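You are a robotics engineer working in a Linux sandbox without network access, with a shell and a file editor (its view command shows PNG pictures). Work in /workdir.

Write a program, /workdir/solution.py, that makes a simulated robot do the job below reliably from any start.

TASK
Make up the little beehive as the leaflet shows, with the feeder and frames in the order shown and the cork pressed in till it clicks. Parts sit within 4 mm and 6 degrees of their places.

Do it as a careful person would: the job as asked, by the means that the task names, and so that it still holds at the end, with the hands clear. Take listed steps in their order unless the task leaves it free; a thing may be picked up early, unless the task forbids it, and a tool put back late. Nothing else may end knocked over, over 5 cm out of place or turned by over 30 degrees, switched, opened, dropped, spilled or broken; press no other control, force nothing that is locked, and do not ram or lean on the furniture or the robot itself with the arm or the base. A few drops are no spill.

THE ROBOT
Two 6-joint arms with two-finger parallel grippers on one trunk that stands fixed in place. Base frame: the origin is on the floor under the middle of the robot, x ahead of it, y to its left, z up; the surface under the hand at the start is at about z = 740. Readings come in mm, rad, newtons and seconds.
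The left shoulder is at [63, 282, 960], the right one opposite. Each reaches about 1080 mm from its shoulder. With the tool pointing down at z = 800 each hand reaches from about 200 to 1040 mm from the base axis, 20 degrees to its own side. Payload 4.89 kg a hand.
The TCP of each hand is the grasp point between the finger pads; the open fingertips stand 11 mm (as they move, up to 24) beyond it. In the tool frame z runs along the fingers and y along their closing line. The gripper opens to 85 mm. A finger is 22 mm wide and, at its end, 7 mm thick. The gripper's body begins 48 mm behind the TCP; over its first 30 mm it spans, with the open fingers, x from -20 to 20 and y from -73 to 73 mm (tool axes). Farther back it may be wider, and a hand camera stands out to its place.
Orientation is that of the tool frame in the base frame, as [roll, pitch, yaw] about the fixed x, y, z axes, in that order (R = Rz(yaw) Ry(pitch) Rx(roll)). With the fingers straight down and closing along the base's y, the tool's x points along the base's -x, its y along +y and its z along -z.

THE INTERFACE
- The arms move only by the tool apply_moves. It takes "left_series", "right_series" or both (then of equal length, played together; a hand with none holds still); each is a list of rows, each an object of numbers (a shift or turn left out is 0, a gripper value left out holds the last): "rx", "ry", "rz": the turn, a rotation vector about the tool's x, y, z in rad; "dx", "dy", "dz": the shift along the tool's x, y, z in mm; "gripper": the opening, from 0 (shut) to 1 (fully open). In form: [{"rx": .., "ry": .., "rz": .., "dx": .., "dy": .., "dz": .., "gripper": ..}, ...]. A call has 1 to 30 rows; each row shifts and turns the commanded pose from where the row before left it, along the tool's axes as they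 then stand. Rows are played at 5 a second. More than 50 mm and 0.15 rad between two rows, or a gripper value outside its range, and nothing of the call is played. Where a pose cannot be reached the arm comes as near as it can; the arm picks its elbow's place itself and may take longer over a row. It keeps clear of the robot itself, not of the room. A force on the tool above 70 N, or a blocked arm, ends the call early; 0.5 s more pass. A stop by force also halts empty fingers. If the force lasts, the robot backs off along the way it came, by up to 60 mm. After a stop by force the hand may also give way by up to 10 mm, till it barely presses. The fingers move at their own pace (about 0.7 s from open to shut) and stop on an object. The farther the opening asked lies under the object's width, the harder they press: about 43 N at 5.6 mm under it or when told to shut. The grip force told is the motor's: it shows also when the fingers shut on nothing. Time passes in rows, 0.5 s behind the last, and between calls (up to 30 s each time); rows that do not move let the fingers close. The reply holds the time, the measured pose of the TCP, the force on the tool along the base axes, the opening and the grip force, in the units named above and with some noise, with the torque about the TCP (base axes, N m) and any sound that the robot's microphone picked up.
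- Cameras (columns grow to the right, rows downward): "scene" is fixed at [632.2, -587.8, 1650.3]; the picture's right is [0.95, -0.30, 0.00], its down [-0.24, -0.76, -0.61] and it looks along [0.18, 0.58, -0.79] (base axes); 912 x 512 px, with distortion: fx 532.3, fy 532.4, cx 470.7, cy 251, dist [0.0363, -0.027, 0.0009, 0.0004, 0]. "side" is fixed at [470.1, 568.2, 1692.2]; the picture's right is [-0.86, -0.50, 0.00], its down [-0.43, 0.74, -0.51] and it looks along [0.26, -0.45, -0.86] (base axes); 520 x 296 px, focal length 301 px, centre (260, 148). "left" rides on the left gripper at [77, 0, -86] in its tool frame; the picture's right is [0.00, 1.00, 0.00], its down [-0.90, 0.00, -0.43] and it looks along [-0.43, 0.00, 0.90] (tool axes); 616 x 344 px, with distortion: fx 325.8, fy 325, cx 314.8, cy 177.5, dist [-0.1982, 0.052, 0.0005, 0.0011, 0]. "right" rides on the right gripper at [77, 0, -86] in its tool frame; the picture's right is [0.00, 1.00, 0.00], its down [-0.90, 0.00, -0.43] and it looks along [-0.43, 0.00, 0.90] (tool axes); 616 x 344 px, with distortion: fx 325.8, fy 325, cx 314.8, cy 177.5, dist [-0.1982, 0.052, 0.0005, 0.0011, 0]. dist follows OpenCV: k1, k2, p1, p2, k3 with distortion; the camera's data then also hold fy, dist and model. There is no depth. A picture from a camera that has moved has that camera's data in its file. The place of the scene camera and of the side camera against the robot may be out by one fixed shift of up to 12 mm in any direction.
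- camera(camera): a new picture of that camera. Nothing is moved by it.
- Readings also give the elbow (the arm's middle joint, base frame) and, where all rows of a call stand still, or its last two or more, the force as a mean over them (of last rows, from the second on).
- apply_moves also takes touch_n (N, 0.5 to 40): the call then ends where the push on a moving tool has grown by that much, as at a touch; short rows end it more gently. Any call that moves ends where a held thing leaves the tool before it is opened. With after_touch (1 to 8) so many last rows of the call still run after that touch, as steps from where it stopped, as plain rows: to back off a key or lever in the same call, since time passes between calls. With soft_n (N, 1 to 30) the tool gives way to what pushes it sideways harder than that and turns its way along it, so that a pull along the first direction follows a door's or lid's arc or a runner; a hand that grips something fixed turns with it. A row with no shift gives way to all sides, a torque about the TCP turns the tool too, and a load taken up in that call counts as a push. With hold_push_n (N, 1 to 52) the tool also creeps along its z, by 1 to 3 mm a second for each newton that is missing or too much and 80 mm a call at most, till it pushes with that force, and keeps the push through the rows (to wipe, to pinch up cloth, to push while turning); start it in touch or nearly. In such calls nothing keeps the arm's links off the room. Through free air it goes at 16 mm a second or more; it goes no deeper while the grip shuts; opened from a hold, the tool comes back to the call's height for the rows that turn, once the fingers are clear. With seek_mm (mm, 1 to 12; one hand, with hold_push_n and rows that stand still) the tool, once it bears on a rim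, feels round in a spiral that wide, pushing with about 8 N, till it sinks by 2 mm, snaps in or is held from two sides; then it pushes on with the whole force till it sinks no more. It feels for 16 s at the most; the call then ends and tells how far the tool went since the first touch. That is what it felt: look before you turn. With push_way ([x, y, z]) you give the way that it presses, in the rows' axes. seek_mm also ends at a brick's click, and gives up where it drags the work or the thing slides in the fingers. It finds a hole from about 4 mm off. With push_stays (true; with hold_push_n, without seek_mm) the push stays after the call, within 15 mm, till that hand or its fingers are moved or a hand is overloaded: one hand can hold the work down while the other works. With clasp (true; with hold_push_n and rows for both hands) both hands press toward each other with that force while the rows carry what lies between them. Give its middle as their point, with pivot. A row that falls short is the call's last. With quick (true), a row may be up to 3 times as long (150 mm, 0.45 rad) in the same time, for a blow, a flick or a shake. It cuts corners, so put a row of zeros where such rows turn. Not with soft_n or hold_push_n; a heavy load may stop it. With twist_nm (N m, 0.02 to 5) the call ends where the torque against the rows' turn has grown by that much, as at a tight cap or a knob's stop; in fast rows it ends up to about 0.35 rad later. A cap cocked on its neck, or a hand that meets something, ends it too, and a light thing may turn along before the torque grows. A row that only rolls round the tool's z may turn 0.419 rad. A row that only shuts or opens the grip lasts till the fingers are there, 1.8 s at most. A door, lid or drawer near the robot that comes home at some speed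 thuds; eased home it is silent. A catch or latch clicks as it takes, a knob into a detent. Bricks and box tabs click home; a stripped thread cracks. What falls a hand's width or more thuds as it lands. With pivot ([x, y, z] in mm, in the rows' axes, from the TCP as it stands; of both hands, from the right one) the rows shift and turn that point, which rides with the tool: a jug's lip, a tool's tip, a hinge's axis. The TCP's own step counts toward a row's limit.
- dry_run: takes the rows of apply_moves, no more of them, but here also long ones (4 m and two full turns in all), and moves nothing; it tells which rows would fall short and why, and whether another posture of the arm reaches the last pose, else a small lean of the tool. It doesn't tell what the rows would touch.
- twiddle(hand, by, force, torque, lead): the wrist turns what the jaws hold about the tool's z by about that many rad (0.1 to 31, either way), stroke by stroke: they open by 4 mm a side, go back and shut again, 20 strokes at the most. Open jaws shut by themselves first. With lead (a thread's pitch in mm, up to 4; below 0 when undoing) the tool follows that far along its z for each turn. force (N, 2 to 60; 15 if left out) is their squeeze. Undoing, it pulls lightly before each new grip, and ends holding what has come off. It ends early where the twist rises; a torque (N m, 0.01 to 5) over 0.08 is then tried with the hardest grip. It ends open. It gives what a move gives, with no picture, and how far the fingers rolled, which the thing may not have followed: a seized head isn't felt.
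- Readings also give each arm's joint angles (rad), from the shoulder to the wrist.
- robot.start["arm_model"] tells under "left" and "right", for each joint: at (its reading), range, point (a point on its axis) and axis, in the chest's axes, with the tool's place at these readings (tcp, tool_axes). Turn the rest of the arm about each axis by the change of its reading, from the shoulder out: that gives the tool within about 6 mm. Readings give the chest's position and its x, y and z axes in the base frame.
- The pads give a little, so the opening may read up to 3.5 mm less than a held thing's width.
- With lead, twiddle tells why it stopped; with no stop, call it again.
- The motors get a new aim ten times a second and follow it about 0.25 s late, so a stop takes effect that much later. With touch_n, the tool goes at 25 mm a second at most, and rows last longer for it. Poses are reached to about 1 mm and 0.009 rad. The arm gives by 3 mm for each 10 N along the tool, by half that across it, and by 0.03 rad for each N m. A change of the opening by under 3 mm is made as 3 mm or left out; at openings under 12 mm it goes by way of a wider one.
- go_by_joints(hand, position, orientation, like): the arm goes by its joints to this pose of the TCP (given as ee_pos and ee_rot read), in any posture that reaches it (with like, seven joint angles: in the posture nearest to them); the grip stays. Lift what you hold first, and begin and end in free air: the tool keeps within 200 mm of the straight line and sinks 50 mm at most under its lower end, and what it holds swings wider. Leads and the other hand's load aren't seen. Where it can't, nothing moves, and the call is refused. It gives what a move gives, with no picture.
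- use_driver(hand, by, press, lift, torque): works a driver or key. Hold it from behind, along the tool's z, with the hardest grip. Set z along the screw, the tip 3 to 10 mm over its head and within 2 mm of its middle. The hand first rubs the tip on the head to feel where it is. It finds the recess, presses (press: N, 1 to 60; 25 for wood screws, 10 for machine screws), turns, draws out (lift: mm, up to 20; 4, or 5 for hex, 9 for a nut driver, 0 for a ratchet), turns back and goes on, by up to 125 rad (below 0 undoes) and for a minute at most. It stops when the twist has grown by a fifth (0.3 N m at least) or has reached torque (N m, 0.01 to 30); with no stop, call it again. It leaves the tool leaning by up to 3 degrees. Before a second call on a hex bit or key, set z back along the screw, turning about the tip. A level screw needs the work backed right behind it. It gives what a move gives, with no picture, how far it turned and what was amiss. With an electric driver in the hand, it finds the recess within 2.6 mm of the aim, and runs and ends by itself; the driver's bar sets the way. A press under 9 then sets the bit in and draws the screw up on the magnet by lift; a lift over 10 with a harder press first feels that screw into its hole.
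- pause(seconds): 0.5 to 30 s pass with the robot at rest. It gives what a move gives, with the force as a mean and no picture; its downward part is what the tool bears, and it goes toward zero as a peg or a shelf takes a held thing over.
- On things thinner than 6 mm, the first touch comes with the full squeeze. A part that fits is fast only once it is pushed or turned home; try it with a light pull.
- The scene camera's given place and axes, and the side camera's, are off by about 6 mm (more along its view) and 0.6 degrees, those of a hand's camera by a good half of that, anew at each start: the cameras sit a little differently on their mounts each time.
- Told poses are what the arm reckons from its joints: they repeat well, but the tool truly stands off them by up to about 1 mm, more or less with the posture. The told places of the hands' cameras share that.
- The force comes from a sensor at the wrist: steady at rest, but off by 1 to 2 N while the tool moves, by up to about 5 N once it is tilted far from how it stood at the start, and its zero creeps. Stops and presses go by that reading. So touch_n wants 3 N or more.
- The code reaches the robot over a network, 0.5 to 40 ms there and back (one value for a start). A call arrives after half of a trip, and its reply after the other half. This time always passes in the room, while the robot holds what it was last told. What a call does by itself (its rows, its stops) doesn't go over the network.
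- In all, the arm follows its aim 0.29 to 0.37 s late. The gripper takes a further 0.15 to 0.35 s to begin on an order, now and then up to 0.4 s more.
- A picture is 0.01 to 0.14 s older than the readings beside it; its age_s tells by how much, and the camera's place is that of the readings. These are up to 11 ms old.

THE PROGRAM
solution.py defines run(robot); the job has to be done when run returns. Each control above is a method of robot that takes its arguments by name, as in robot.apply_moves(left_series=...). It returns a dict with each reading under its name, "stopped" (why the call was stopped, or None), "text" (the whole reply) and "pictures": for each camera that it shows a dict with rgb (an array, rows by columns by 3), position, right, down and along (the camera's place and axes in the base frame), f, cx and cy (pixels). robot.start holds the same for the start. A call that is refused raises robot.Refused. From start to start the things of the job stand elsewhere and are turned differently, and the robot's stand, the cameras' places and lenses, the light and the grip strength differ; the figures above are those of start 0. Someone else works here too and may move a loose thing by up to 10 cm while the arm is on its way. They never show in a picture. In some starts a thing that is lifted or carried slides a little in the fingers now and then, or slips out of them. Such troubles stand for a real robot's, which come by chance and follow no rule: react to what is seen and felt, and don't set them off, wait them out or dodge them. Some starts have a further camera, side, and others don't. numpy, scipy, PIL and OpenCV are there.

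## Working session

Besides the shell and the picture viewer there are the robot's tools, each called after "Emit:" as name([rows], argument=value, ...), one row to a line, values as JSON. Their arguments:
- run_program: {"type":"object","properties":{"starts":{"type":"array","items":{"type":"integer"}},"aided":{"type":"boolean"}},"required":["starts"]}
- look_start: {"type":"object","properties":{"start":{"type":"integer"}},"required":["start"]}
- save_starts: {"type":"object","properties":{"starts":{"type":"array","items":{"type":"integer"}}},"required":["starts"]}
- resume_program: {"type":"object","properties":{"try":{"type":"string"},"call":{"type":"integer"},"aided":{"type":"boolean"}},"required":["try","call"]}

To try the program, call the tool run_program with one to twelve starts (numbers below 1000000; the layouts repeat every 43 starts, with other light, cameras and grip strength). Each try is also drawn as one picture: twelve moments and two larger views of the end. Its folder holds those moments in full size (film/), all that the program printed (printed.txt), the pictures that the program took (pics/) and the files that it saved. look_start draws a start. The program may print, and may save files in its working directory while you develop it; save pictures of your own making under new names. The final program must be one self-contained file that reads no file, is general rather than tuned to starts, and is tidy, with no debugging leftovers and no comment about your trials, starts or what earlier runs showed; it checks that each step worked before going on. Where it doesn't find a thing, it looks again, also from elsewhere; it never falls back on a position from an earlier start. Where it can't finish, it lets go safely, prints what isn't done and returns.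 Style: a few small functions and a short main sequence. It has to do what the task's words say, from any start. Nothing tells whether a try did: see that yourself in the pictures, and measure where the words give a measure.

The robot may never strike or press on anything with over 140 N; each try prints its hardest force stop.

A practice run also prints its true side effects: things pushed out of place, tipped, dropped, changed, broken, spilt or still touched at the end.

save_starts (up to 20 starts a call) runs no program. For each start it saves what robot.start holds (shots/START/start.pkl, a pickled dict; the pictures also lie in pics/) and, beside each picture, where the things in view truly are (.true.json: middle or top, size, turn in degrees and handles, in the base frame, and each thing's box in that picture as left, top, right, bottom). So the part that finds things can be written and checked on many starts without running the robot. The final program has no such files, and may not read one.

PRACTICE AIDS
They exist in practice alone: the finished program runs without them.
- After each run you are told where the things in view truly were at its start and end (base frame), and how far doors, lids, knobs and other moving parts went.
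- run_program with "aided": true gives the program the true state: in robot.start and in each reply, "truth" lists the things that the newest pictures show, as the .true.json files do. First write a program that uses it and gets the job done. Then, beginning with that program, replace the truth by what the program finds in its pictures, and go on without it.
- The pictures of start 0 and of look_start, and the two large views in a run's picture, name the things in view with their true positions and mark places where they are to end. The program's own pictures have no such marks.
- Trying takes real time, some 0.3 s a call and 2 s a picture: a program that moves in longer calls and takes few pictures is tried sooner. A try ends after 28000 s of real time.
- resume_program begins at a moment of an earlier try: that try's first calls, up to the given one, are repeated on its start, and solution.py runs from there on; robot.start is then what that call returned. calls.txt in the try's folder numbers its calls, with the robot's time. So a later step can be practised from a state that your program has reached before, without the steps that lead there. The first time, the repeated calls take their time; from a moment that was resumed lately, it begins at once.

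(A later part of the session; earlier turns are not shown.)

```bash
cd /workdir && cat src/f_space.py src/h_hand.py src/i_bench.py
```

```text
# ---------------------------------------------------------------- finding a part that has fallen

class Space:
    """The pictures laid into space: how unexplained edges run through each cell, and which of a shape's colours show there."""
    PAIRS = np.array([(0, 0), (1, 1), (2, 2), (0, 1), (0, 2), (1, 2)]).T

    def __init__(self, shape, views, things, low, high):
        self.shape, self.low, self.colours, self.cell = shape, low, list(shape.solids), min(6, shape.radius / 5)
        grid = np.stack(np.meshgrid(*map(partial(np.arange, step=self.cell), low, high), indexing="ij"), -1)
        self.size, self.cells, coarse = np.array(grid.shape[:3]), grid.reshape(-1, 3), grid[1::3, 1::3, 1::3]
        total, weight = np.zeros((len(self.cells), 6 + len(self.colours)), np.float32), np.full((len(self.cells), 1), 1.5)
        for view in views:
            seen = np.zeros(coarse.shape[:3], bool)
            for sheet, points in zip(seen, coarse):
                sheet.flat[view.shows(points.reshape(-1, 3), things)] = True
            seen = np.flatnonzero(seen[np.ix_(*(np.minimum(np.arange(n) // 3, n // 3 - 1) for n in self.size))])
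            total[seen] += self.traits(view.without(things), self.cells[seen])
            weight[seen] += 1
        self.runs, self.likes = np.float32(total[:, :6] / weight), np.exp((total[:, 6:] - 1.8) / weight)
        taken = np.pad(np.zeros(self.size - 2, bool), 1, constant_values=True).ravel()
        for thing in things:
            near = np.flatnonzero(norm(self.cells - thing.middle, axis=1) < thing.shape.radius)
            for some in np.array_split(near, len(near) // 20000 + 1):
                taken[some] |= thing.shape.distance(apply(inv(thing.pose), self.cells[some])) < 1
        self.runs[taken], self.likes[taken] = 0, -4

    def traits(self, view, cells):
        """What one view says of the cells: a quadratic form that is high along an edge, and each colour's log likeness."""
        dy, dx = np.gradient(cv2.GaussianBlur(view.image, (0, 0), 0.8), axis=(0, 1))
        xx, yy, xy = (cv2.GaussianBlur(np.sum(a * b, 2), (0, 0), 1.5) for a, b in ((dx, dx), (dy, dy), (dx, dy)))
        scale = cv2.erode(view.free, np.ones((3, 3))) / (xx + yy + 0.005)
        likes = [likeness(view.image - view.lens.cast, colour, view.lens.doubt + 0.03) for colour in self.colours]
        maps = np.dstack([(yy - xx) * scale, -2 * xy * scale, *(np.log(cv2.blur(like, (5, 5)) + 0.03) for like in likes)])
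        columns, rows = view.project(cells).round().astype(int).clip(0, np.array(maps.shape[1::-1]) - 1).T
        values, q, (i, j) = maps[rows, columns], apply(inv(view.pose), cells), self.PAIRS
        u, v = (unit(view.pose[:3, k] - view.pose[:3, 2] * q[:, [k]] / q[:, [2]]) for k in (0, 1))
        return np.c_[values[:, [0]] * (u[:, i] * u[:, j] - v[:, i] * v[:, j])
                     + values[:, [1]] * (u[:, i] * v[:, j] + v[:, i] * u[:, j]), values[:, 2:]]

    def scores(self, turns, middles):
        """How well the shape's edges and colours are borne out at each of many poses."""
        def cells(points):
            places = (points - self.shape.middle) @ turns.transpose(0, 2, 1) + middles[:, None]
            index = ((places - self.low) / self.cell + 0.5).astype(int).clip(0, self.size - 1)
            return index @ (self.size[1] * self.size[2], self.size[2], 1)

        shape, (i, j) = self.shape, self.PAIRS
        edges, every = shape.edges[::len(shape.edges) // 70 + 1], len(shape.skin) // 30 + 1
        runs = np.float32(edges[:, 1] @ turns.transpose(0, 2, 1))
        lined = np.einsum("npk,npk,k->n", self.runs[cells(edges[:, 0])], runs[..., i] * runs[..., j], np.float32(1 + (i != j)))
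        under = shape.skin[::every, 0] - 3 * shape.skin[::every, 1]
        return lined.clip(0) * self.likes[cells(under), [self.colours.index(c) for c in shape.colours[::every]]].mean(1)

    def guesses(self, chance):
        """Many poses that each lay some edge of the shape along an edge in space."""
        def frames(runs):
            across = unit(np.cross(runs, chance.normal(size=runs.shape)))
            return np.stack([runs, across, np.cross(runs, across)], -1)

        like = self.likes.max(1).clip(0)
        top = np.argsort(-norm(self.runs, axis=1) * like)[:40000]
        strengths, runs = np.linalg.eigh(self.runs[top][:, [[0, 3, 4], [3, 1, 5], [4, 5, 2]]])
        odds = (strengths[:, 2] * like[top]) ** 2 + 1e-12
        for _ in range(20):
            k, edges = chance.choice(len(top), 10000, p=odds / odds.sum()), chance.choice(self.shape.edges, 10000)
            turns = frames(runs[k, :, 2] * chance.choice((-1, 1), (len(k), 1))) @ frames(edges[:, 1]).transpose(0, 2, 1)
            middles = self.cells[top[k]] - np.einsum("nij,nj->ni", turns, edges[:, 0] - self.shape.middle)
            yield turns, middles, self.scores(turns, middles)

    def search(self, count):
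        """The likeliest poses of the shape, however it is turned."""
        chance = np.random.default_rng(0)
        turns, middles, scores = map(np.concatenate, zip(*self.guesses(chance)))
        for keep, spread in ((3000, 10), (2000, 8), (1200, 6), (800, 4), (500, 3)):
            best = np.argsort(-scores)
            kinds = np.c_[middles / 30, 3 * abs(turns[:, 2]), turns[:, 2, 2]].round()[best]
            best = best[np.sort(np.unique(kinds, axis=0, return_index=True)[1])[:keep]]
            turns, middles, scores = turns[best], middles[best], scores[best]
            for _ in range(20):
                steps = spread * chance.normal(size=(2, len(best), 3)) * chance.random((2, len(best), 1))
                trial = Rotation.from_rotvec(1.3 * steps[0] / self.shape.radius).as_matrix() @ turns, middles + steps[1]
                tried = self.scores(*trial)
                up = tried > scores
                turns[up], middles[up], scores[up] = trial[0][up], trial[1][up], tried[up]
        found = []
        for k in np.argsort(-scores):
            T = pose(middles[k])
            T[:3, :3] = turns[k]
            if len(found) < count and all(norm(U[:3, 3] - T[:3, 3]) > 40 or U[:3, 2] @ T[:3, 2] < 0.85 for U in found):
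                found.append(T)
        return [T @ pose(-self.shape.middle) for T in found]


# ---------------------------------------------------------------- the hands

class Stuck(Exception):
    """A step did not work out."""


def check(worked, trouble):
    if not worked:
        raise Stuck(trouble)


class Hand:
    """One arm with its gripper, its camera and the part that it holds."""

    def __init__(self, robot, name):
        self.robot, self.name, self.reply = robot, name, robot.start
        self.lens, self.load, self.heard, self.rest = Lens(MOUNT), None, [], rest_pose(name)

    @property
    def pose(self):
        return pose(self.reply[f"{self.name}_ee_pos"], *np.degrees(self.reply[f"{self.name}_ee_rot"]))

    @property
    def opening(self):
        return self.reply[f"{self.name}_opening"]

    def play(self, rows, **options):
        """Plays the rows. Tells whether they all ran."""
        for first in range(0, len(rows), 30):
            self.reply = self.robot.apply_moves(**{f"{self.name}_series": rows[first:first + 30]}, **options)
            self.heard.append(self.reply.get("heard") or "")
            if self.load:
                self.load.pose = self.pose @ inv(self.load.hold)
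            if self.reply["stopped"]:
                return False
        return True

    def move(self, stops, step=32, **options):
        """Moves through the stops. Tells whether it got there untouched."""
        poses = [self.pose, *through(self.name, [self.pose, *stops], step, self.load)]
        rows = [dict(zip(("dx", "dy", "dz", "rx", "ry", "rz"), untwist(inv(A) @ B).tolist()))
                for A, B in zip(poses, poses[1:])]
        return self.play(rows + [{}, {}], **options)

    def creep(self, stops, touch=5):
        """Moves slowly through the stops, where nothing is to be touched."""
        check(self.move(stops, 10, touch_n=touch), "something was in the way")

    def settle(self, T):
        for _ in range(3):
            off = untwist(inv(self.pose) @ T)
            if norm(off[:3]) > 0.4 or norm(off[3:]) > 0.004:
                self.creep([T])
        check(norm(self.pose[:3, 3] - T[:3, 3]) < 2, "the arm fell short")

    def open(self, width):
        self.play([{"gripper": width / 85}])

    def press(self, force, stops=(), wait=0):
        """Bears down with this force, while it moves through the stops or waits for so many rows."""
        options = {"hold_push_n": force, "push_way": (-self.pose[2, :3]).tolist()}
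        return self.move(stops, 4, **options) if stops else self.play([{}] * wait, **options)

    def look(self, past=None):
        """A picture, without this hand's fingers and without the hand that it looks past."""
        view = View(self.robot.camera(camera=self.name)["pictures"][self.name], self.lens, self.pose, self.opening)
        if past:
            view.mask(apply(past.pose, solid) for solid in gripper(round(past.opening)).solids["black"])
        return view

    def travel(self, T, things, above=0):
        """Goes over the things till it is above T. Gives the stops that lead down to T, or None if it has no way."""
        way = route(self.name, self.pose, T, self.opening, [t for t in things if t is not self.load], self.load, above)
        if way:
            check(self.move(way[0], 24 if self.load else 32), "the arm was stopped on its way")
        return way and [way[0][-1], *way[1]]

    def go(self, T, things):
        down = self.travel(T, things)
        if down and norm(self.pose[:3, 3] - T[:3, 3]) > 3:
            self.creep(down[1:])
        return bool(down)

    def park(self, things):
        """Goes to the resting place; where no way is known, straight up first."""
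        with suppress(Stuck):
            if norm(self.pose[:3, 3] - self.rest[:3, 3]) < 10 or things and self.go(self.rest, things):
                return
        self.move(climb(self.name, self.pose, self.rest[2, 3] - self.pose[2, 3], 0)[1:], 10, touch_n=20)
        self.move([self.rest])

    def view(self, target, distance, turn, things):
        """A picture of the target from about this angle round it, if there is a way to take one."""
        ahead = heading(target - arm_base(self.name))
        for slant, share in product((36, 46, 24), (1, 0.5, 0)):
            T = view_pose(target, distance, ahead + share * turn, slant)
            if room(self.name, T, self.opening, things) > 20 and self.go(T, things):
                return [self.look()]
        return []


# ---------------------------------------------------------------- knowing the table

FOUND, SURE = 0.3, 0.55
FIELD = (340, -700), (1300, 700)
LARGE = "body", "roof", "hive", "holder", "crown board"
SMALL = "leaflet", "honey frame", "brood frame", "feeder", "entrance bar", "cork"
SURVEY = [((560, 380), 0, 6), ((940, 360), 0, 24), ((880, 40), -15, 28), ((600, 40), -20, 8)]


class Hive(Thing):
    """The floor with all that has been built on it."""

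    def __init__(self):
        super().__init__("hive", FLOOR)
        self.seats = {FLOOR: np.eye(4)}

    def add(self, part):
        self.seats[part.shape] = seat = inv(self.pose) @ part.pose
        solids = {colour: list(group) for colour, group in self.shape.solids.items()}
        for colour, group in part.shape.solids.items():
            solids.setdefault(colour, []).extend(apply(seat, solid) for solid in group)
        self.shape = Shape(**solids)


def misfit(shape, A, B):
    """How far two poses of a shape lie apart, in mm or, if that is more, in degrees; short axes count less."""
    axes, weights = (2,) if shape is CORK else (0, 1, 2), np.minimum(1, (shape.high - shape.low) / 50)
    return max(norm(apply(A - B, shape.middle)), *(weights[k] * angle(A[:3, k], B[:3, k]) for k in axes))


def refind(thing, views, others, reach=14):
    """Corrects the thing's pose by the views, which are also searched round about. Tells how far it has moved."""
    if sum(len(view.edges(thing, others)) for view in views) < 16:
        return 0
    before, maps = thing.pose, Maps(views, thing.middle - 130 - thing.shape.radius, thing.middle + 130 + thing.shape.radius)
    turns = [0] if thing.shape is CORK else range(-40, 41, 4)
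    guesses = [before, *maps.search(thing.shape, shifted(before, -thing.middle * (1, 1, 0)), turns, 4)]
    score, T = likelier(best_fit(thing, [before], views, others, SNUG, reach), best_fit(thing, guesses, views, others, LEVEL, reach))
    check(score > (0.46 if thing.shaded else FOUND), f"the {thing.name} was not where it had been")
    thing.pose = T
    return misfit(thing.shape, before, T)


def spot(thing, maps, found):
    """The agreement and the pose of the thing's likeliest place on the table, among those already found."""
    shape, views = thing.shape, maps.views
    holders = [other.pose for other in found if other.shape is HOLDER and shape in FRAMES]
    slots = [T @ pose((44 * k, 0, 109)) for T in holders for k in range(-2, 3)]
    held = best_fit(thing, [T for T in slots if gap(shape, T, found) > -4], views, found, LEVEL)
    if held[0] > 0.45:
        return held
    turns = {"cork": [0], "hive": range(0, 360, 4), "leaflet": range(-150, -30, 3)}.get(thing.name, range(0, 180, 4))
    guesses = maps.search(shape, stances(shape)[0], turns, 4)
    if shape in FRAMES:
        guesses += [G @ pose(shape.middle) @ pose(rx=turn) @ pose(-shape.middle)
                    for G in maps.search(shape, stances(shape)[1], range(0, 360, 5), 3) for turn in (0, 180)]
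    if shape is LEAFLET:
        guesses = [G @ pose((k, 0, 0)) for G in guesses for k in range(-168, 169, 24)]
    guesses += [thing.pose] * (thing.pose is not None)
    return max(held, resting_fit(thing, guesses, views, found), key=lambda fit: fit[0])


class Bench:
    """The two hands, and the things on the table as far as they are known."""

    def __init__(self, robot):
        self.hands, self.hive, self.area, self.surveys = {name: Hand(robot, name) for name in SIDE}, Hive(), None, 0
        self.known, self.handled = False, None
        self.loose = [Thing(step.name, step.shape) for step in STEPS]
        self.fixtures = [self.hive, Thing("holder", HOLDER), Thing("leaflet", LEAFLET)]

    @property
    def things(self):
        return [thing for thing in self.fixtures + self.loose if thing.pose is not None]

    @property
    def clicked(self):
        return any("snap" in sound for hand in self.hands.values() for sound in hand.heard)

    def handle(self, part):
        """Notes the part that is about to be moved; what has been heard so far no longer counts."""
        self.handled = part
        for hand in self.hands.values():
            hand.heard.clear()

    def others(self, *things):
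        return [thing for thing in self.things if thing not in things]

    def partner(self, hand):
        return next(other for other in self.hands.values() if other is not hand)

    def take(self, name):
        """The named hand, with the other one out of its way."""
        self.partner(self.hands[name]).park(self.things)
        return self.hands[name]

    def overview(self):
        """Pictures of the whole table, each time from somewhat other places."""
        views, aside = [], (0, 12, -12)[self.surveys % 3]
        for name, side in SIDE.items():
            self.hands[name].park(self.things)
            hand = self.take(name)
            for (x, y), bearing, slant in SURVEY:
                hand.move([view_pose((x - abs(aside), (y + 3 * aside) * side, TABLE), 520, (bearing + aside) * side, slant)])
                views.append(hand.look())
        self.surveys += 1
        return views

    def circle(self, target, distance, bearings):
        """Pictures of the target along these bearings, each by the hand on that side."""
        views = []
        for bearing in bearings:
            hand = self.take("left" if target[1] > 0.5 * distance * np.sin(np.radians(bearing)) else "right")
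            views += hand.view(target, distance, bearing - heading(target - arm_base(hand.name)), self.things)
        return views

    def inspect(self, part):
        """Looks closely from three sides to tell just how a loose part lies. Gives the agreement and the views."""
        turn = 20 * (self.surveys % 3 - 1)
        views = self.circle(part.middle, 220 + 1.2 * part.shape.radius, (turn - 80, turn, turn + 80))
        score, T = stance_fit(part, views, self.others(part))
        part.pose = T if score > FOUND else part.pose
        return score, views

    def hunt(self, part, guesses, views):
        """Searches round the part's last place for it, however it may lie by now."""
        centre, others, best = np.r_[part.middle[:2], TABLE + 90], self.others(part), (0.4, part.pose)
        views = views + self.circle(centre, 430, np.arange(-125, 126, 50) + 16 * (self.surveys % 3 - 1))
        for _ in range(3):
            space = Space(part.shape, views, others, centre - (300, 300, 96), centre + (300, 300, 180))
            score, T = best_fit(part, guesses + space.search(30), views, others, LOOSE)
            if score:
                part.pose = T
                score, close = self.inspect(part)
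                best, views = likelier(best, (score, part.pose), 0), views + close
            if not score or best[0] > SURE:
                break
        part.pose = best[1]
        check(best[0] > 0.4, f"the {part.name} was not found")

    def unmoved(self, views):
        """The things that the views plainly show where they were."""
        found = []
        for thing in self.others(self.handled):
            score, T = best_fit(thing, [thing.pose], views, self.others(thing), SNUG)
            if score > (0.72 if thing.shape is BAR else SURE):
                thing.pose = T
                found.append(thing)
        return found

    def identify(self, names, views, found):
        """Finds the things of these names that are not yet found. Gives a guess for each part that is in doubt."""
        maps, doubts = Maps(views, *FIELD), {}
        for thing in [t for name in names for t in self.fixtures + self.loose if t.name == name and t not in found]:
            score, T = spot(thing, maps, found)
            if self.area is not None and thing.pose is not None and thing in self.loose and (score < 0.7 or thing is self.handled):
                doubts[thing] = [T] * (T is not None)
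            elif score > FOUND:
                thing.pose = T
                found.append(thing)
        return doubts

    def calibrate(self, views, things):
        """Learns each camera's error on its mount from the things' edges, and its colour cast from the floor's wood."""
        lenses = [hand.lens for hand in self.hands.values()]
        adjust(things, views, things, (8, 6, 4, 3, 2), lenses)
        for lens in lenses:
            seen = [view.skin(self.hive, [t for t in things if t is not self.hive]) for view in views if view.lens is lens]
            wood = np.vstack([shades[colours == "pine"] for shades, colours in seen])
            if len(wood):
                lens.cast, lens.doubt = lens.cast + np.float32(np.median(tint(wood), 0) - (0.18, 0, -0.32)), 0.02

    def learn(self, views):
        """Finds the things for the first time, and with them learns the cameras and the extent of the table."""
        found = []
        self.identify(LARGE, views, found)
        check(self.hive in found, "the hive's floor was not found")
        self.calibrate(views, found)
        self.identify(SMALL, views, found)
        for name, turn in product(reversed(SIDE), (-70, 70)):
            views += self.take(name).view(self.hive.middle, 300, turn, found)
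        self.calibrate(views, [thing for thing in found if thing.shape is not LEAFLET])
        self.area, self.hive.shaded = work_area(found), True

    def survey(self):
        """Looks the table over, and finds whatever has been moved or has fallen."""
        views = self.overview()
        if self.area is None:
            self.learn(views)
        else:
            for part, guesses in self.identify(LARGE + SMALL, views, self.unmoved(views)).items():
                self.hunt(part, guesses, views)
        missing = [thing.name for thing in self.fixtures + self.loose if thing.pose is None]
        check(not missing, f"not found: {', '.join(missing)}")
        self.known, self.handled = True, None
```

```bash
cd /workdir && cat src/g_plan.py
```

```text
# ---------------------------------------------------------------- grasps

class Grasp:
    """A pinch on a part. hold is the tool's pose in the part's frame; a rough one only serves to move it aside."""

    def __init__(self, hold, width, play, cost, rough):
        self.hold, self.width, self.cost, self.rough = hold, width, cost, rough
        self.openings = width + 2 * play, width + play + 2, width + 4

    def at(self, hold):
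        """The same pinch after the part has shifted in the fingers."""
        moved = copy(self)
        moved.hold, moved.openings = hold, list(self.openings)
        return moved


def pinches(point, axes, width, play, shifts, leans, rolls=(0,), cost=0, rough=False):
    """Pinches whose fingertips reach down to the point. axes is the tool's turn; shifts along its x have costs."""
    for flip, (shift, dearer), lean, roll in product((0, 180), shifts.items(), leans, rolls):
        back = 11 * abs(np.sin(np.radians(lean))) + (width / 2 + 8) * abs(np.sin(np.radians(roll)))
        hold = (shifted(axes, point) @ pose(rz=flip) @ pose((shift + lean / 14, 0, -back), rx=roll) @ pose(ry=lean)
                @ pose((0, 0, -fingertip(width))))
        yield Grasp(hold, width + round(abs(roll) / 6), play, cost + dearer + (lean / 20) ** 2 + abs(roll) / 3,
                    rough or roll != 0)


def both_ways(*angles):
    return [0, *angles, *(-a for a in angles)]


def rim_pinches(middle, axes, half, width, depth, cost):
    """Rough pinches on the four edges of a plate, whose half sizes are given along the x and z of axes."""
    for turn in range(0, 360, 90):
        (along, out), side = half[::-1] if turn % 180 else half, axes @ pose(ry=turn)
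        shifts = {0: 0, along - 20: 1, 20 - along: 1}
        yield from pinches(middle + (depth - out) * side[:3, 2], side, width, 7, shifts, both_ways(15, 30, 45),
                           cost=cost, rough=True)


def round_pinches(height, width, leans, **more):
    return [g for turn in range(0, 180, 15)
            for g in pinches((0, 0, height), pose(rz=turn) @ DOWN, width, 9, {0: 0}, leans, **more)]


def cork_pinches():
    """Across the head from above or from any side, and from end to end."""
    found = round_pinches(14.5, 32, both_ways(12, 24))
    for lean, depth in product(range(-165, 181, 15), (9, 4)):
        sides = [(pose(rz=turn) @ DOWN, 32, abs(lean) / 15) for turn in range(0, 180, 15)] + [(pose(rx=90), 26, 6)]
        for axes, width, cost in sides:
            axes = axes @ pose(ry=lean)
            found += pinches(CORK.middle + depth * axes[:3, 2], axes, width, 9, {0: 0}, [0], cost=min(cost, 6) + 4 / depth, rough=True)
    return found


def bar_pinches():
    """From above; and from the other three sides, by which the bar can be turned over its end."""
    found = [*pinches((0, 0, 2.5), DOWN, 14, 8, {40: 0, 62: 1, 0: 3, -40: 3, -62: 4, 84: 4, -84: 5},
                      both_ways(8, 16, 24, 36, 48), both_ways(12, 20, 26))]
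    for turn, width in ((90, 16), (180, 14), (270, 16)):
        side = pose(rx=turn) @ DOWN
        found += pinches(BAR.middle + 5 * side[:3, 2], side, width, 8, {40: 0, -40: 0, 70: 1, -70: 1},
                         both_ways(16, 32, 48), both_ways(14, 24), cost=2, rough=True)
    return found


def frame_pinches():
    """By the top bar or another edge; where the frame lies flat, by a lug or through the feeder's window."""
    across, bar = pose(rz=90) @ DOWN, np.array([0, 0, -5])
    found = [*pinches((0, 0, -11), across, 20, 7, {14: 0, 0: 1, -14: 2, 34: 3, -34: 4}, both_ways(10, 20, 30, 40)),
             *rim_pinches((0, 0, -48), across, (60, 48), 20, 18, 5)]
    for roll in both_ways(16, 24, 32, 40, 48)[1:]:
        slant = across @ pose(rx=roll)
        found += pinches(bar + 9 * slant[:3, 2], slant, 22, 7, {0: 0, 30: 1, -30: 1}, both_ways(15, 30),
                         cost=4 + abs(roll) / 6, rough=True)
    for side in (1, -1):
        flat = pose(ry=-90 * side) @ pose(rz=90)
        found += pinches(bar + (-7.5 * side, 0, 0), flat, 10, 9, {73: 0, -73: 0}, both_ways(12, 24, 36),
                         both_ways(10, 20), rough=True)
        found += pinches(bar + (4 * side, 0, 0), flat, 10, 4, {0: 2, 30: 3, -30: 3}, [0], rough=True)
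        found += pinches((5 * side, 0, -60.2), flat, 68, 4, {0: 2, 30: 3, -30: 3}, both_ways(10, 20), rough=True)
    return found


def wall_pinches(x, y, z, width):
    """Rough pinches on the rims of four walls, which stand so far from the middle and span these heights."""
    return [g for turn, out, along in ((0, y, x), (90, x, y), (180, y, x), (270, x, y))
            for g in rim_pinches(apply(pose(rz=turn), (0, out, np.mean(z))), pose(rz=turn), (along - 20, np.ptp(z) / 2), width, 28, 4)]


GRASPS = {
    BAR: bar_pinches(),
    BODY: [*(g for y in (75, -75) for g in pinches((0, y, 83), DOWN, 14, 10, {0: 0}, both_ways(10, 20, 30))),
           *wall_pinches(110, 75, (0, 115), 14)],
    CROWN: [*round_pinches(8, 44, both_ways(12, 24)), *round_pinches(8, 44, (36, -36, 48, -48), rough=True),
            *rim_pinches((0, 0, 10), pose(rx=90), (117, 82), 20, 24, 4)],
    CORK: cork_pinches(),
    ROOF: [*pinches((0, 0, 67), DOWN, 18, 9, {0: 0}, both_ways(10, 20, 30)),
           *pinches((0, 0, 67), DOWN, 18, 9, {0: 0, 30: 3, -30: 3}, both_ways(15, 30, 45), cost=2, rough=True),
           *wall_pinches(125, 90.5, (0, 34), 6)],
    **dict.fromkeys(FRAMES, frame_pinches())}


@lru_cache(maxsize=None)
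def openings(shape, grasp):
    """Those openings of a grasp at which the fingers stand clear of the part itself."""
    itself = [Thing("", shape, np.eye(4))]
    return [w for w in grasp.openings if gap(gripper(w), grasp.hold, itself) > 0.8]


@lru_cache(maxsize=None)
def grasps_for(shape, stance):
    """The grasps with which a shape can be set on the table in the stance of this number, the handiest first."""
    T = stances(shape)[stance]
    return [g for g in sorted(GRASPS[shape], key=lambda g: g.cost) if apply(T @ g.hold, (0, 0, -267))[2] > TABLE + 56
            and lowest(gripper(g.width + 4), T @ g.hold) > TABLE + 0.5 and openings(shape, g)]


# ---------------------------------------------------------------- room and routes

BACK = pose((0, 0, -34))


def room(hand, T, opening, things):
    """How far the gripper and the arm keep from the table and the things; negative also out of reach."""
    shape = gripper(round(opening))
    if lowest(shape, T) < TABLE or not (posture := Posture(hand, T)).fine:
        return -1
    links = [thing.shape.nearest(apply(inv(thing.pose), posture.links), 90) for thing in things]
    least = min(min([posture.links[:, 2].min() - TABLE, *links]) - 55, lowest(shape, T) - TABLE)
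    return min(least, gap(shape, T, things)) if least > 0 else least


def headway(shape, T, things):
    """The straight move, upward if that can be, which brings a shape clear from this pose; None if it is pinned."""
    def clear(way):
        for far in range(8, 170, 8):
            space = gap(shape, shifted(T, far * way), things)
            if space < least:
                return None
            if far > 160 or far > 20 and space > 14 and all(
                    gap(shape, shifted(T, far * way + rise * UP), things) > 4 for rise in range(20, 170, 20)):
                return far * way

    own = [axis * np.sign(axis[2]) for axis in T[:3, :3].T if 0.3 < abs(axis[2]) < 0.99]
    slanted = [apply(pose(ry=slant, rz=turn), UP) for slant in (25, 50, 80) for turn in range(0, 360, 45)]
    least = min(-2.5, max(-5, gap(shape, T, things) - 0.5))
    return next((lift for way in (UP, *own, *slanted) if (lift := clear(way)) is not None), None)


class Site:
    """A pose where a part is to be taken or left, among the other things."""

    def __init__(self, shape, T, others):
        self.shape, self.pose, self.others, self.costs = shape, T, others, {}

    @cached_property
    def lift(self):
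        return headway(self.shape, self.pose, self.others)

    def opening(self, hand, grasp):
        """The opening with which the hand best comes here or leaves, and the room that it then has."""
        T = self.pose @ grasp.hold
        widths = openings(self.shape, grasp) if isinstance(grasp.openings, tuple) else grasp.openings
        options = [(w, min(room(hand, U, w, self.others) for U in (T, T @ BACK))) for w in widths]
        return max(options, key=lambda option: min(option[1], 2) + 0.01 * option[0], default=(0, -1))

    def cost(self, hand, grasp):
        """How awkward the grasp is here; infinite if there is no reach or no room for it."""
        if (hand, grasp) not in self.costs:
            T, cost = self.pose @ grasp.hold, np.inf
            if room(hand, T, grasp.width, self.others) > 0 and self.lift is not None:
                top, space = shifted(T, self.lift), self.opening(hand, grasp)[1]
                if space > 0 and min(room(hand, U, grasp.width, self.others) for U in (top, (T + top) / 2)) > 1:
                    cost = 4 / (space + 1) + 12 / Posture(hand, top).spare + Posture(hand, T).strain
            self.costs[hand, grasp] = cost
        return self.costs[hand, grasp]


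def outline(shape, T):
    return cv2.convexHull(apply(T, shape.corners)[:, :2].astype(np.float32))[:, 0]


def work_area(things):
    """The outline of the table that the parts take up, and of a strip at either side."""
    corners = np.vstack([outline(thing.shape, thing.pose) for thing in things if thing.shape is not LEAFLET])
    return cv2.convexHull(np.float32([*(corners + (0, 120)), *(corners - (0, 120))]))[:, 0]


def spare_sites(shape, stance, area, things):
    """Free places within the area of the table, the roomy ones near the robot first."""
    low = area.min(0) - 200
    free = np.zeros((np.ptp(area, axis=0)[::-1].astype(int) + 400) // 4, np.uint8)
    for corners, value in [(area, 1), *((outline(thing.shape, thing.pose), 0) for thing in things)]:
        cv2.fillConvexPoly(free, ((corners - low) / 4).round().astype(np.int32), value)
    space = 4 * cv2.distanceTransform(free, cv2.DIST_L2, 3).T
    spots = np.mgrid[50:len(space) - 50:6, 50:len(space.T) - 50:6].reshape(2, -1).T
    places = []
    for turn in range(0, 360, 15):
        cells = spots[:, None] + (apply(pose(rz=turn) @ stance, shape.points[::4])[:, :2] / 4).round().astype(int)
        for (x, y), least in zip(low + 4 * spots, space[cells[..., 0], cells[..., 1]].min(1)):
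            if least > 14:
                places.append((x + abs(y) / 2 - 4 * min(least, 50), pose((x, y, 0), rz=turn) @ stance))
    return [Site(shape, T, things) for _, T in sorted(places, key=lambda place: place[0])]


def climb(hand, T, height, inward):
    """Poses from T up by the height, drawn toward the shoulder by so much and as far as the reach demands."""
    poses, way, drawn = [T], unit((arm_base(hand) - T[:3, 3]) * (1, 1, 0)), 0
    for rise in np.linspace(0, height, 5)[1:] if height > 1 else ():
        while drawn < 250 and Posture(hand, shifted(T, rise * UP + drawn * way)).spare < 10:
            drawn += 8
        poses.append(shifted(T, rise * UP + drawn * way))
    return poses[::1 if drawn else 4] + [shifted(poses[-1], inward * way)] * (inward > 0)


def skyline(things):
    """A function that tells how high the table and the things on it reach, near each of some points."""
    def cells(points):
        return tuple((points[:, :2] / 4 + (0, 300)).clip(0, 599).astype(int).T)

    tops, points = np.full((600, 600), TABLE), np.vstack([apply(thing.pose, thing.shape.points) for thing in things])
    np.maximum.at(tops, cells(points), points[:, 2])
    tops = cv2.dilate(tops, cv2.getStructuringElement(cv2.MORPH_ELLIPSE, (13, 13)))
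    return lambda points: tops[cells(points)]


def route(hand, A, B, opening, things, load=None, above=0):
    """The stops on a clear way from A to above B, and those from there down to B.

    An empty hand passes over all parts. A load goes only as high as it must, so that it cannot fall far.
    """
    hanging = np.vstack([gripper(round(opening)).points, *([apply(inv(load.hold), load.shape.points)] if load else [])])
    ceiling = TABLE if load else max(apply(t.pose, t.shape.corners)[:, 2].max() for t in things if t.shape is not LEAFLET)
    tops = skyline([thing for thing in things if thing.shape is not LEAFLET])

    def need(T):
        points = apply(T, hanging)
        return T[2, 3] + 25 + np.max(np.maximum(tops(points), ceiling) - points[:, 2])

    def space(T):
        return min(room(hand, T, opening, things), gap(load.shape, T @ inv(load.hold), things) if load else 30)

    tightest = min(space(A), space(B)) - 0.8
    for least, (extra, inward) in product((4, 0.5), sorted(product((0, 40, 100, 180), (0, 50, 120, 220)), key=sum)):
        ends = [climb(hand, T, 0, inward)[-1] for T in (A, B)]
        line = [ends[0], *through(hand, ends, 20, load)]
        needs, rows = np.array([need(T) for T in line]) + extra, np.arange(len(line))
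        first = np.maximum.accumulate(needs.clip(A[2, 3]))
        last = np.maximum.accumulate(needs.clip(B[2, 3] + above)[::-1])[::-1]
        k = np.argmin(first * rows + last * rows[::-1]) if load else None
        heights = (first[k], last[k]) if load else (max(needs), max(*needs, B[2, 3] + above))
        stair = [shifted(line[k], (h - line[k][2, 3]) * UP) for h in heights] if load else []
        up, down = (climb(hand, T, h - T[2, 3], inward) for T, h in zip((A, B), heights))
        if all(Posture(hand, T).spare > 0 and space(T) > min(least, tightest)
               for T in through(hand, up + stair + down[::-1], 24, load)):
            return up[1:] + stair + down[-1:], down[-2::-1]
    return None


# ---------------------------------------------------------------- choosing the next move

class Job(NamedTuple):
    """One pick and place, or one drag. targets() gives the sites that would do; a final job ends in the hive."""
    part: Thing
    hand: str
    grasp: Grasp
    source: Site
    targets: Callable
    final: bool
    cost: float

    def has_way(self):
        """Whether the hand can get to the part, and with it to one of the first targets."""
        load, start = copy(self.part), self.source.pose @ self.grasp.hold
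        load.pose, load.hold, others = self.source.pose, self.grasp.hold, self.source.others
        return route(self.hand, rest_pose(self.hand), start @ BACK, self.grasp.openings[0], [*others, load]) and any(
            route(self.hand, shifted(start, self.source.lift), shifted(site.pose, site.lift) @ load.hold, self.grasp.width, others, load)
            for site in islice(self.targets(), 4))


def cheapest(jobs):
    return min(filter(None, jobs), key=lambda job: job.cost, default=None)


def presses(part):
    """Ways to bear on the part's upper side with the shut fingertips, near its middle first."""
    points, normals = part.shape.skin.transpose(1, 0, 2)
    points = apply(part.pose, points[normals @ part.pose[2, :3] > 0.7])
    spots = points[np.argsort(norm((points - part.middle)[:, :2], axis=1))][:72:8]
    for lean, spot, bearing, yaw in product((0, 20, 35, 50), spots, range(0, 360, 45), range(0, 360, 90)):
        T = tool_pose(spot, bearing + yaw, apply(pose(ry=-lean, rz=bearing), -UP)) @ pose((0, 0, -fingertip(0)))
        yield Grasp(inv(part.pose) @ shifted(T, (spot[2] + 4 - lowest(gripper(0), T)) * UP), 0, 0, lean / 20, True)


class Planner:
    """The ways of one part among the other things, toward one of its goals."""

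    def __init__(self, part, things, area, goals=()):
        self.part, self.others, self.area = part, [thing for thing in things if thing is not part], area
        self.source, self.goals = self.site(part.pose), [self.site(T) for T in goals]
        self.spares, self.leads_on = lru_cache(None)(self.spares), lru_cache(None)(self.leads_on)

    def site(self, T, *more):
        return Site(self.part.shape, T, [*self.others, *more])

    def spares(self, stance):
        return spare_sites(self.part.shape, stances(self.part.shape)[stance], self.area, self.others)[:1500]

    def picks(self, source, grasps):
        """The ways to take the part at the source, as (cost, hand, grasp), in the order of the grasps."""
        ways = ((grasp.cost + source.cost(hand, grasp) + 3 * self.part.failed.count((hand, grasp)), hand, grasp)
                for grasp in grasps for hand in SIDE)
        return (way for way in ways if way[0] < np.inf)

    def handiness(self, source, stance=0):
        """The cost of the handiest way to take the part at the source, if it is to be set down in this stance."""
        return min((way[0] for way in islice(self.picks(source, grasps_for(self.part.shape, stance)), 12)), default=np.inf)

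    def direct(self, source):
        """The handiest job that takes the part straight to a goal."""
        best, grasps = None, [g for g in grasps_for(self.part.shape, 0) if not g.rough]
        for cost, hand, grasp in self.picks(source, grasps) if upright(source.pose) else ():
            if best and grasp.cost > best.cost - 1:
                break
            order = sorted(self.goals, key=lambda goal: goal.cost(hand, grasp))
            if (cost := cost + order[0].cost(hand, grasp)) < np.inf:
                best = cheapest([best, Job(self.part, hand, grasp, source, order.copy, True, cost)])
        return best

    def aside(self, source, stance, helps=None):
        """A job that sets the part in this stance on a spare place that helps; by default, one that leads on."""
        helps = lru_cache(None)(helps or partial(self.leads_on, stance=stance))
        ways = islice(self.picks(source, grasps_for(self.part.shape, stance)), 30)
        for cost, hand, grasp in sorted(ways, key=lambda way: way[0])[:8]:
            def targets(hand=hand, grasp=grasp):
                return filter(helps, islice((site for site in self.spares(stance) if site.cost(hand, grasp) < 3), 0, 150, 5))
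            job = Job(self.part, hand, grasp, source, targets, False, cost + 4 + 8 * bool(stance))
            if next(targets(), None) and job.has_way():
                return job
        return None

    def leads_on(self, spare, stance):
        """Whether from this spare place there is an easy way to a goal, or to a stance that is nearer to upright."""
        jobs = (self.aside(spare, better) for better in range(1 if stance < 3 else 3)) if stance else [self.direct(spare)]
        return any(job and job.cost < (22 if stance else 8) for job in jobs)

    def drag(self):
        """A job that slides the part over the table to where it can be taken."""
        shape, start = self.part.shape, self.part.pose
        least, slides = min(2, gap(shape, start, self.others) - 1), []
        for far, turn in product((40, 80, 130, 190), range(0, 360, 30)) if lowest(shape, start) < TABLE + 3 else ():
            sites = [self.site(shifted(start, apply(pose(rz=turn), (d, 0, 0)))) for d in np.linspace(8, far, far // 15)]
            inside = cv2.pointPolygonTest(self.area, apply(sites[-1].pose, shape.middle)[:2].tolist(), True) > 30
            if inside and all(gap(shape, site.pose, self.others) > least for site in sites):
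                slides += [sites] * any(self.handiness(sites[-1], stance) < 12 for stance in range(3))
        for cost, hand, grasp in islice(self.picks(self.source, presses(self.part) if slides else ()), 200):
            for sites in slides:
                if all(room(hand, site.pose @ grasp.hold, 0, self.others) > 3 for site in sites):
                    return Job(self.part, hand, grasp, self.source, sites[-1:].copy, False, cost + 24)
        return None

    def best(self):
        """The part's way to a goal; else to a place and a stance from which that way is shorter."""
        if all(goal.lift is None for goal in self.goals):
            return None
        job = self.direct(self.source)
        for stance in range(1 if upright(self.part.pose) else 5):
            if not job or job.cost > (20 if stance else 9):
                job = cheapest([job, self.aside(self.source, stance)])
        return job if job and job.cost < 28 else cheapest([job, self.drag()])


def next_job(part, goals, things, loose, area):
    """The part's own job, unless that is much easier once another part has been moved out of its way."""
    job = Planner(part, things, area, goals).best()
    near = sorted(loose, key=lambda other: min(norm(other.middle - T[:3, 3]) for T in (part.pose, goals[0])) - other.shape.radius)
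    for other in [other for other in near if other is not part][:4] if not job or job.cost > 22 else ():
        planner = Planner(part, [thing for thing in things if thing is not other], area, goals)
        freed = planner.best()
        if freed and (not job or freed.cost < job.cost - 8):
            def away(spare):
                moved, way = Thing("", other.shape, spare.pose), (freed.hand, freed.grasp)
                return all(planner.site(site.pose, moved).cost(*way) < site.cost(*way) + 1
                           for site in (freed.source, next(iter(freed.targets()))))
            mover = Planner(other, things, area)
            for stance in range(1 if upright(other.pose) else 5):
                if clearing := mover.aside(mover.source, stance, away):
                    return clearing
    return job


def early_job(bulk, things, loose, area):
    """A job that fetches a small part while that is still easy, if the bulk of the grown hive would hem it in."""
    for planner in (Planner(part, things, area) for part in loose if part.shape in (CORK, FEEDER)):
        def later(site):
            return planner.handiness(planner.site(site.pose, bulk))
        if later(planner.source) > planner.handiness(planner.source) + 4:
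            if job := planner.aside(planner.source, 0, lambda spare: later(spare) < 3):
                return job
    return None
```

```bash
cd /workdir && cat src/z_debug.py src/z_drop.py build.py rv.py; ls runs
```

```text
# ================================================================ DEBUG TAIL
import pickle, time, traceback
_L = open("log.txt", "w", buffering=1); _S = {"n": 0, "calls": 0, "truth": None, "t": 0, "views": [], "seen": {}, "t0": time.time()}
np.set_printoptions(suppress=True, linewidth=200)
def log(*a): print(f"[{_S['calls']} {_S['t']:.0f}s {time.time()-_S['t0']:.0f}r]", *a, file=_L)
def tw(T):
    x = untwist(T); return np.r_[x[:3], np.degrees(x[3:])].round(1)
_NAMES = {FLOOR: 'hive floor', BODY: 'hive body', CROWN: 'crown board', ROOF: 'hive roof', BAR: 'entrance bar', CORK: 'cork stopper', HONEY: 'honey frame', BROOD: 'brood frame', FEEDER: 'frame feeder', HOLDER: 'frame holder', LEAFLET: 'leaflet'}
_C = {FLOOR: (0, -16.75, 26), BODY: (0, 0, 57.5), CROWN: (0, 0, 11.5), ROOF: (0, 0, 42), BAR: (0, 0, 8), CORK: (0, 0, 13.3), HONEY: (0, 0, -48.5), BROOD: (0, 0, -48.5), FEEDER: (0, 0, -47.5), HOLDER: (0, 0, 53.5), LEAFLET: (0, 96, 132)}
def terr(th, T=None):
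    T = th.pose if T is None else T
    if T is None: return "none"
    sh = th.shape if th.shape in _C else FLOOR; c = apply(T, _C[sh])
    ts = [t for t in _S["truth"] or [] if _NAMES[sh] in t["name"] and "centre" in t]
    if not ts: return f"at{c.round()} y{heading(T[:3,0]):.0f} t{angle(T[:3,2],UP):.0f}"
    t = min(ts, key=lambda t: norm(c - t["centre"]))
    return f"err{(c - t['centre']).round(1)} y{(heading(T[:3,0]) - t['yaw'] + 90) % 180 - 90:.1f} t{angle(T[:3,2],UP):.1f}/{t['tilt']}"
class _Robot:
    def __init__(s, r): s.r = r; s.start = r.start; s.Refused = r.Refused
    def __getattr__(s, k):
        def f(**kw):
            r = getattr(s.r, k)(**kw); _S["calls"] += 1; _S["t"] = r.get("t", _S["t"])
            if k == "camera":
                _S["truth"] = [t for t in _S["truth"] or [] if (_S.get("lastk") == "camera" or _S.get("keep", False))] + (r.get("truth") or [])
            else:
                h = "left" if "left_series" in kw else "right"
                if r["stopped"] or r.get("heard"): log("  stop" if r["stopped"] else "  ", h, (r["stopped"] or "").replace("the force on the tool changed by as much as was asked; the commanded pose now lies on the row's line, as far along as the tool got", "touch").replace("stopped in ", "").replace(f"({h} hand)", "")[:150], "HEARD " + str(r["heard"]) if r.get("heard") else "", r[h + "_ee_pos"], r[h + "_ft_force"], r[h + "_opening"])
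            _S["lastk"] = k
            return r
        return f
_vinit = View.__init__
def _vi(s, picture, lens, tool, opening):
    _vinit(s, picture, lens, tool, opening); s.n = _S["n"]; _S["n"] += 1
    b = _S["bench"]
    _S["views"].append(dict(n=s.n, call=_S["calls"], pic={**picture, "rgb": cv2.imencode(".jpg", picture["rgb"], [1, 96])[1]}, hand=[h for h in SIDE if b.hands[h].lens is lens][0], tool=tool, opening=opening, truth=_S["truth"],
        lens=(lens.mount, lens.cast, lens.doubt), things=[(t.name, t.pose, t.hold) for t in b.things], built=list(_S.setdefault("built", []))))
View.__init__ = _vi
def _wrap(owner, name, after=None, before=None):
    f = getattr(owner, name) if owner else globals()[name]
    def g(*a, **k):
        if before: before(*a, **k)
        r = f(*a, **k)
        try: after and after(r, *a, **k)
        except Exception as e: log('hook', name, e)
        return r
    setattr(owner, name, g) if owner else globals().__setitem__(name, g)
_wrap(Bench, "__init__", lambda r, b, robot: _S.__setitem__("bench", b))
_wrap(Hive, "add", lambda r, h, p: (_S["built"].append((p.name, h.seats[p.shape])), log("ADDED", p.name, tw(h.seats[p.shape]))))
for _n in ("best_fit", "resting_fit", "stance_fit"): _wrap(None, _n, lambda r, th, *a, **k: _S.__setitem__("score", r[0]))
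_wrap(None, "spot", lambda r, th, *a: log(" spot", th.name, round(r[0], 2), terr(th, r[1]) if r[1] is not None else None))
_wrap(Bench, "survey", lambda r, b: (_S.__setitem__("keep", False), log("surveyed", [(t.name, terr(t)) for t in b.things[:2]], [tw(h.lens.mount) for h in b.hands.values()])), lambda b: (_S.update(keep=True, truth=[]), log("SURVEY")))
_wrap(None, "refind", lambda r, th, v, *a: log(" refind", th.name, [x.n for x in v], round(_S["score"], 2), "moved", round(r, 1), terr(th)))
_wrap(None, "study_load", lambda r, h, v, *a: log(" load", [x.n for x in v], round(_S["score"], 2), "d", tw(inv(h.load.hold) @ _S["hold"]), terr(h.load), "w", h.opening), lambda h, v, *a: _S.__setitem__("hold", h.load.hold))
_wrap(None, "approach", None, lambda b, h, j: log("PICK", j.part.name, h.name, "final" if j.final else "aside" if j.grasp.width else "drag", "rough" * j.grasp.rough, "cost", round(j.cost, 1), "lean", round(angle((j.part.pose @ j.grasp.hold)[:3, 2], -UP)), "hold", tw(j.grasp.hold), "lift", j.source.lift.round()))
_wrap(None, "touch_down", lambda r, h, T, *a: log(" down", tw(inv(T) @ h.load.pose)))
_wrap(None, "verify", lambda r, b, h, s, p: log("VERIFY", p.name, r, round(_S["score"], 2), min((tw(inv(g) @ p.pose) for g in s.goals(b.hive)), key=lambda x: abs(x[5])), terr(p)))
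_wrap(None, "align", lambda r, h, p, *a: log(" align", (h.middle - _S["hm"]).round(1), terr(h)), lambda h, *a: _S.__setitem__("hm", h.middle))
_wrap(None, "post", lambda r, b, h: log(" post", r, b.partner(h).pose[:3, 3].round()))
_wrap(Bench, "inspect", lambda r, b, p: log(" inspect", p.name, [v.n for v in r[1]], round(r[0], 2), terr(p), "up", p.pose[2, :3].round(2)))
_wrap(Bench, "hunt", lambda r, b, p, *a: log(" hunted", p.name, p.middle.round(), terr(p)), lambda b, p, *a: log("HUNT", p.name, p.middle.round(), "views from", _S["n"]))
_wrap(None, "carry", lambda r, b, h, *a: log(" site", apply(r[0].pose, r[0].shape.middle).round(), "up", r[0].pose[2, :3].round(1)))
def _stuck(s, m): pickle.dump(_S["views"], open("views.pkl", "wb")); _stuck2(s, m)
def _stuck2(s, m): Exception.__init__(s, m); log("STUCK", m, "score", round(_S.get("score", 0), 2), "in", [f.name for f in traceback.extract_stack()[-9:-2] if f.name not in ("g", "check")][-4:]); _S.setdefault("stucks", []).append(str(m)); assert len(_S["stucks"]) < _S.get("most", 12), "ABORT"
Stuck.__init__ = _stuck
_run = run
def run(robot):
    try: _run(_Robot(robot))
    except Exception: log(traceback.format_exc()); print(traceback.format_exc()[-(30 if "ABORT" in traceback.format_exc() else 500):])
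    finally:
        pickle.dump(_S["views"], open("views.pkl", "wb")); log("END")
        print("built", len(_S.get("built", [])), "views", _S["n"], "stucks", len(_S.get("stucks", [])), [s[-22:] for s in _S.get("stucks", [])[:5]])


# injected slip-outs: the first carry of each chosen part ends with the fingers opening
_S["most"] = 45; _rng = np.random.default_rng(); _dropped = []
_move = Hand.move
def _mv(s, stops, step=32, **o):
    if s.load and step == 24 and s.load not in _dropped and s.load.name in _DROP:
        _dropped.append(s.load)
        poses = [s.pose, *through(s.name, [s.pose, *stops], step, s.load)]
        rows = [dict(zip(("dx", "dy", "dz", "rx", "ry", "rz"), untwist(inv(A) @ B).tolist())) for A, B in zip(poses, poses[1:])]
        k = int(_rng.integers(min(2, len(rows) - 1), len(rows))); rows = rows[:k + 1]
        rows[max(0, k - 2)]["gripper"] = min(1, (s.opening + 10) / 85)
        s.play(rows + [{}] * 2); log("INJECT", s.load.name, k, len(poses), s.load.middle.round())
        s.move([shifted(s.pose, 12 * UP)], 10); s.play([{"gripper": 0}], touch_n=5) if 0 else None
        s.load.hold = s.load = None
        return False
    return _move(s, stops, step, **o)
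Hand.move = _mv
_DROP = [s.name for s in STEPS]
_do = do_step
def do_step(bench, step):
    n = len(_S.get("stucks", [])); _S["most"] = n + 7
    try: _do(bench, step)
    except (Stuck, AssertionError) as e:
        log("GAVE UP", step.name, e); print("gave up", step.name); _S["most"] = 999; recover(bench)
        if step.shape in (BODY, CROWN): raise AssertionError("ABORT")
import sys,glob
fs=sorted(glob.glob('/workdir/src/[a-y]_*.py'))+[f'/workdir/src/z_{a}.py' for a in sys.argv[1:]]
open('/workdir/solution.py','w').write(''.join(open(f).read() for f in fs))
# rv.py RUNDIR scale cols n... : montage of recorded views with believed poses (state just before the view was used; 'a' suffix = state at next view)
from dev import *
SHN={'hive':FLOOR,'holder':HOLDER,'leaflet':LEAFLET,**{s.name:s.shape for s in STEPS}}
def runviews(run):
    return pickle.load(open(glob.glob(f'/workdir/runs/{run}*/views.pkl')[0],'rb'))
def mkview(d):
    l=Lens(MOUNT); l.mount,l.cast,l.doubt=d['lens']; pic={**d['pic'],'rgb':cv2.imdecode(d['pic']['rgb'],1)}
    v=View(pic,l,d['tool'],d['opening']); v.hand=d['hand']; return v
_H={}
def mkthings(d):
    out=[]
    for n,T,hold in d['things']:
        if n=='hive':
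            k=tuple((m,U.tobytes()) for m,U in d['built'])
            if k not in _H:
                h=Hive(); h.pose=np.eye(4)
                for m,U in d["built"]: h.add(Thing(m,SHN[m],shifted(U,UP*(d["built"][0][1][2,3]<23.5))))
                _H[k]=h
            t=copy(_H[k]); t.pose=T
        else:
            t=Thing(n,SHN[n],T); t.hold=hold
            if hold is not None: t.leeway=SLID
        out.append(t)
    return out
if __name__=='__main__':
    D=runviews(sys.argv[1]); sc=float(sys.argv[2]); ims=[]
    for a in sys.argv[4:]:
        n=int(a.rstrip('ar')); d=D[n]; e=D[min(n+1,len(D)-1)] if 'a' in a else d
        th=mkthings(e)
        for t in th:
            if t.hold is not None and e['hand']==d['hand']: t.pose=d['tool']@inv(t.hold)
        im=draw(mkview(d),[] if 'r' in a else th,sc,'r' not in a); cv2.putText(im,f"{a} {d['hand']}",(5,20),0,.7,(0,255,255),2); ims.append(im)
    montage(ims,int(sys.argv[3]))
002_start1
005_start0
006_start18
007_start18
008_start18
009_start0
009_start12
009_start19
009_start2
009_start26
009_start27
009_start36
009_start38
009_start41
009_start5
009_start60
009_start9
010_start18
011_start18
012_start14
012_start18
012_start3
013_start2
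013_start4
013_start6
013_start7
014_start6
014_start9
015_start3
015_start7
016_start35
016_start36
017_start43
017_start70
017_start81
017_start91
018_start91
019_start53
019_start65
019_start79
019_start87
020_start53
020_start65
020_start79
020_start87
```

```bash
cd /workdir && awk -F'[][ ]' '$2>=222 && $2<=262' runs/020_start79/log.txt | cut -c1-220
```

```text
[222 498s 791r]   stop left row 11 : touch  [586.5, -44.4, 905.2] [0.1, 0.5, 0.0] 20.1
[222 498s 791r]  down [-0.4 -0.3  0.4 -0.1  0.4  0.2]
[223 498s 792r]  load [70] 0.82 d [-0.4  0.1  0.   0.  -0.   0. ] err[ 1.2  0.2 -0.1] y-0.4 t0.4/0 w 20.1
[223 498s 792r]  refind hive [70] 0.65 moved 0.2 err[ 0.7  0.2 -0. ] y0.3 t0.0/0
[229 513s 813r]  refind hive [71, 72] 0.74 moved 0.2 err[ 0.6  0.4 -0. ] y0.5 t0.0/0
[229 513s 813r]  align [-0.   0.1 -0. ] err[ 0.6  0.5 -0.1] y0.5 t0.0/0
[229 513s 813r] VERIFY brood frame True 0.84 [-0.7 -0.2  0.  -0.  -0.   0.2] err[0.4 0.3 0.5] y-0.2 t0.0/0
[229 513s 813r] ADDED brood frame [ -38.3    0.1  152.    -0.     0.  -179.7]
[229 513s 814r] PICK honey frame left final  cost 3.0 lean 0 hold [   0.    14.    13.2 -127.3 -127.3   -0. ] lift [  0.   0. 112.]
[232 520s 823r]  refind honey frame [73] 0.85 moved 0.4 err[0.  0.8 0.5] y-0.1 t0.0/0
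[234 524s 828r]  refind honey frame [74] 0.83 moved 0.0 err[0.1 0.9 0.5] y-0.1 t0.0/0
[241 537s 845r]  load [75] 0.83 d [-0.2 -0.2 -0.   0.  -0.   0.2] err[0.2 0.5 0.1] y-0.3 t0.0/0 w 20.1
[242 543s 855r]  site [ 598. -120.  844.] up [ 0. -0.  1.]
[243 543s 857r]  load [76] 0.79 d [-0.  -0.1 -0.   0.  -0.  -0. ] err[0.6 0.6 0.3] y0.2 t0.3/0 w 20.1
[243 543s 857r]  refind hive [76] 0.7 moved 0.5 err[ 1.1  0.7 -0.1] y0.5 t0.0/0
[245 548s 868r]  load [77] 0.87 d [ 0.2  0.1  0.  -0.  -0.  -0. ] err[1.  0.9 0.2] y-0.3 t0.3/0 w 20.1
[245 548s 868r]  refind hive [77] 0.65 moved 0.4 err[ 0.8  1.  -0. ] y0.5 t0.0/0
[249 555s 882r]   stop left row 11 : touch  [584.8, -119.5, 905.2] [-0.4, 0.5, -0.1] 20.1
[249 555s 882r]  down [-0.1 -0.3  0.2 -0.   0.4  0.2]
[250 555s 883r]  load [78] 0.85 d [ 0.6  0.5 -3.1  0.5 -3.4 -0.4] err[3.8 1.1 3.6] y0.2 t3.6/0 w 20.1
[250 555s 883r]  refind hive [78] 0.64 moved 0.2 err[ 0.8  1.1 -0. ] y0.5 t0.0/0
[252 562s 895r]  post True [ 439. -253. 1127.]
[254 562s 896r]  load [79, 80] 0.73 d [ 0.3  0.3  0.  -0.  -0.   0.1] err[3.3 1.1 3.9] y0.6 t0.3/4 w 20.1
[254 562s 897r]  refind hive [79, 80] 0.68 moved 0.2 err[ 0.7  1.  -0.1] y0.5 t0.0/0
[254 562s 897r]  align [ 0.5  0.1 -0. ] err[ 1.2  1.1 -0.1] y0.4 t0.0/0
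[258 568s 908r]   stop left row 6 : touch  [584.6, -120.4, 914.3] [0.0, 0.6, -1.9] 20.1
[258 568s 908r]  down [-0.3 -0.1 12.4 -0.2 -0.   0. ]
[260 568s 910r]  load [81, 82] 0.74 d [-0.1  0.2  0.2  2.4  0.3  0.2] err[ 3.7 -1.   3.6] y0.4 t2.4/3 w 20.1
[260 568s 910r]  refind hive [81, 82] 0.68 moved 0.7 err[ 0.5  1.  -0.1] y0.4 t0.0/0
[260 568s 910r]  align [ 0.2 -0.  -0. ] err[ 0.7  1.  -0.1] y0.5 t0.0/0
```

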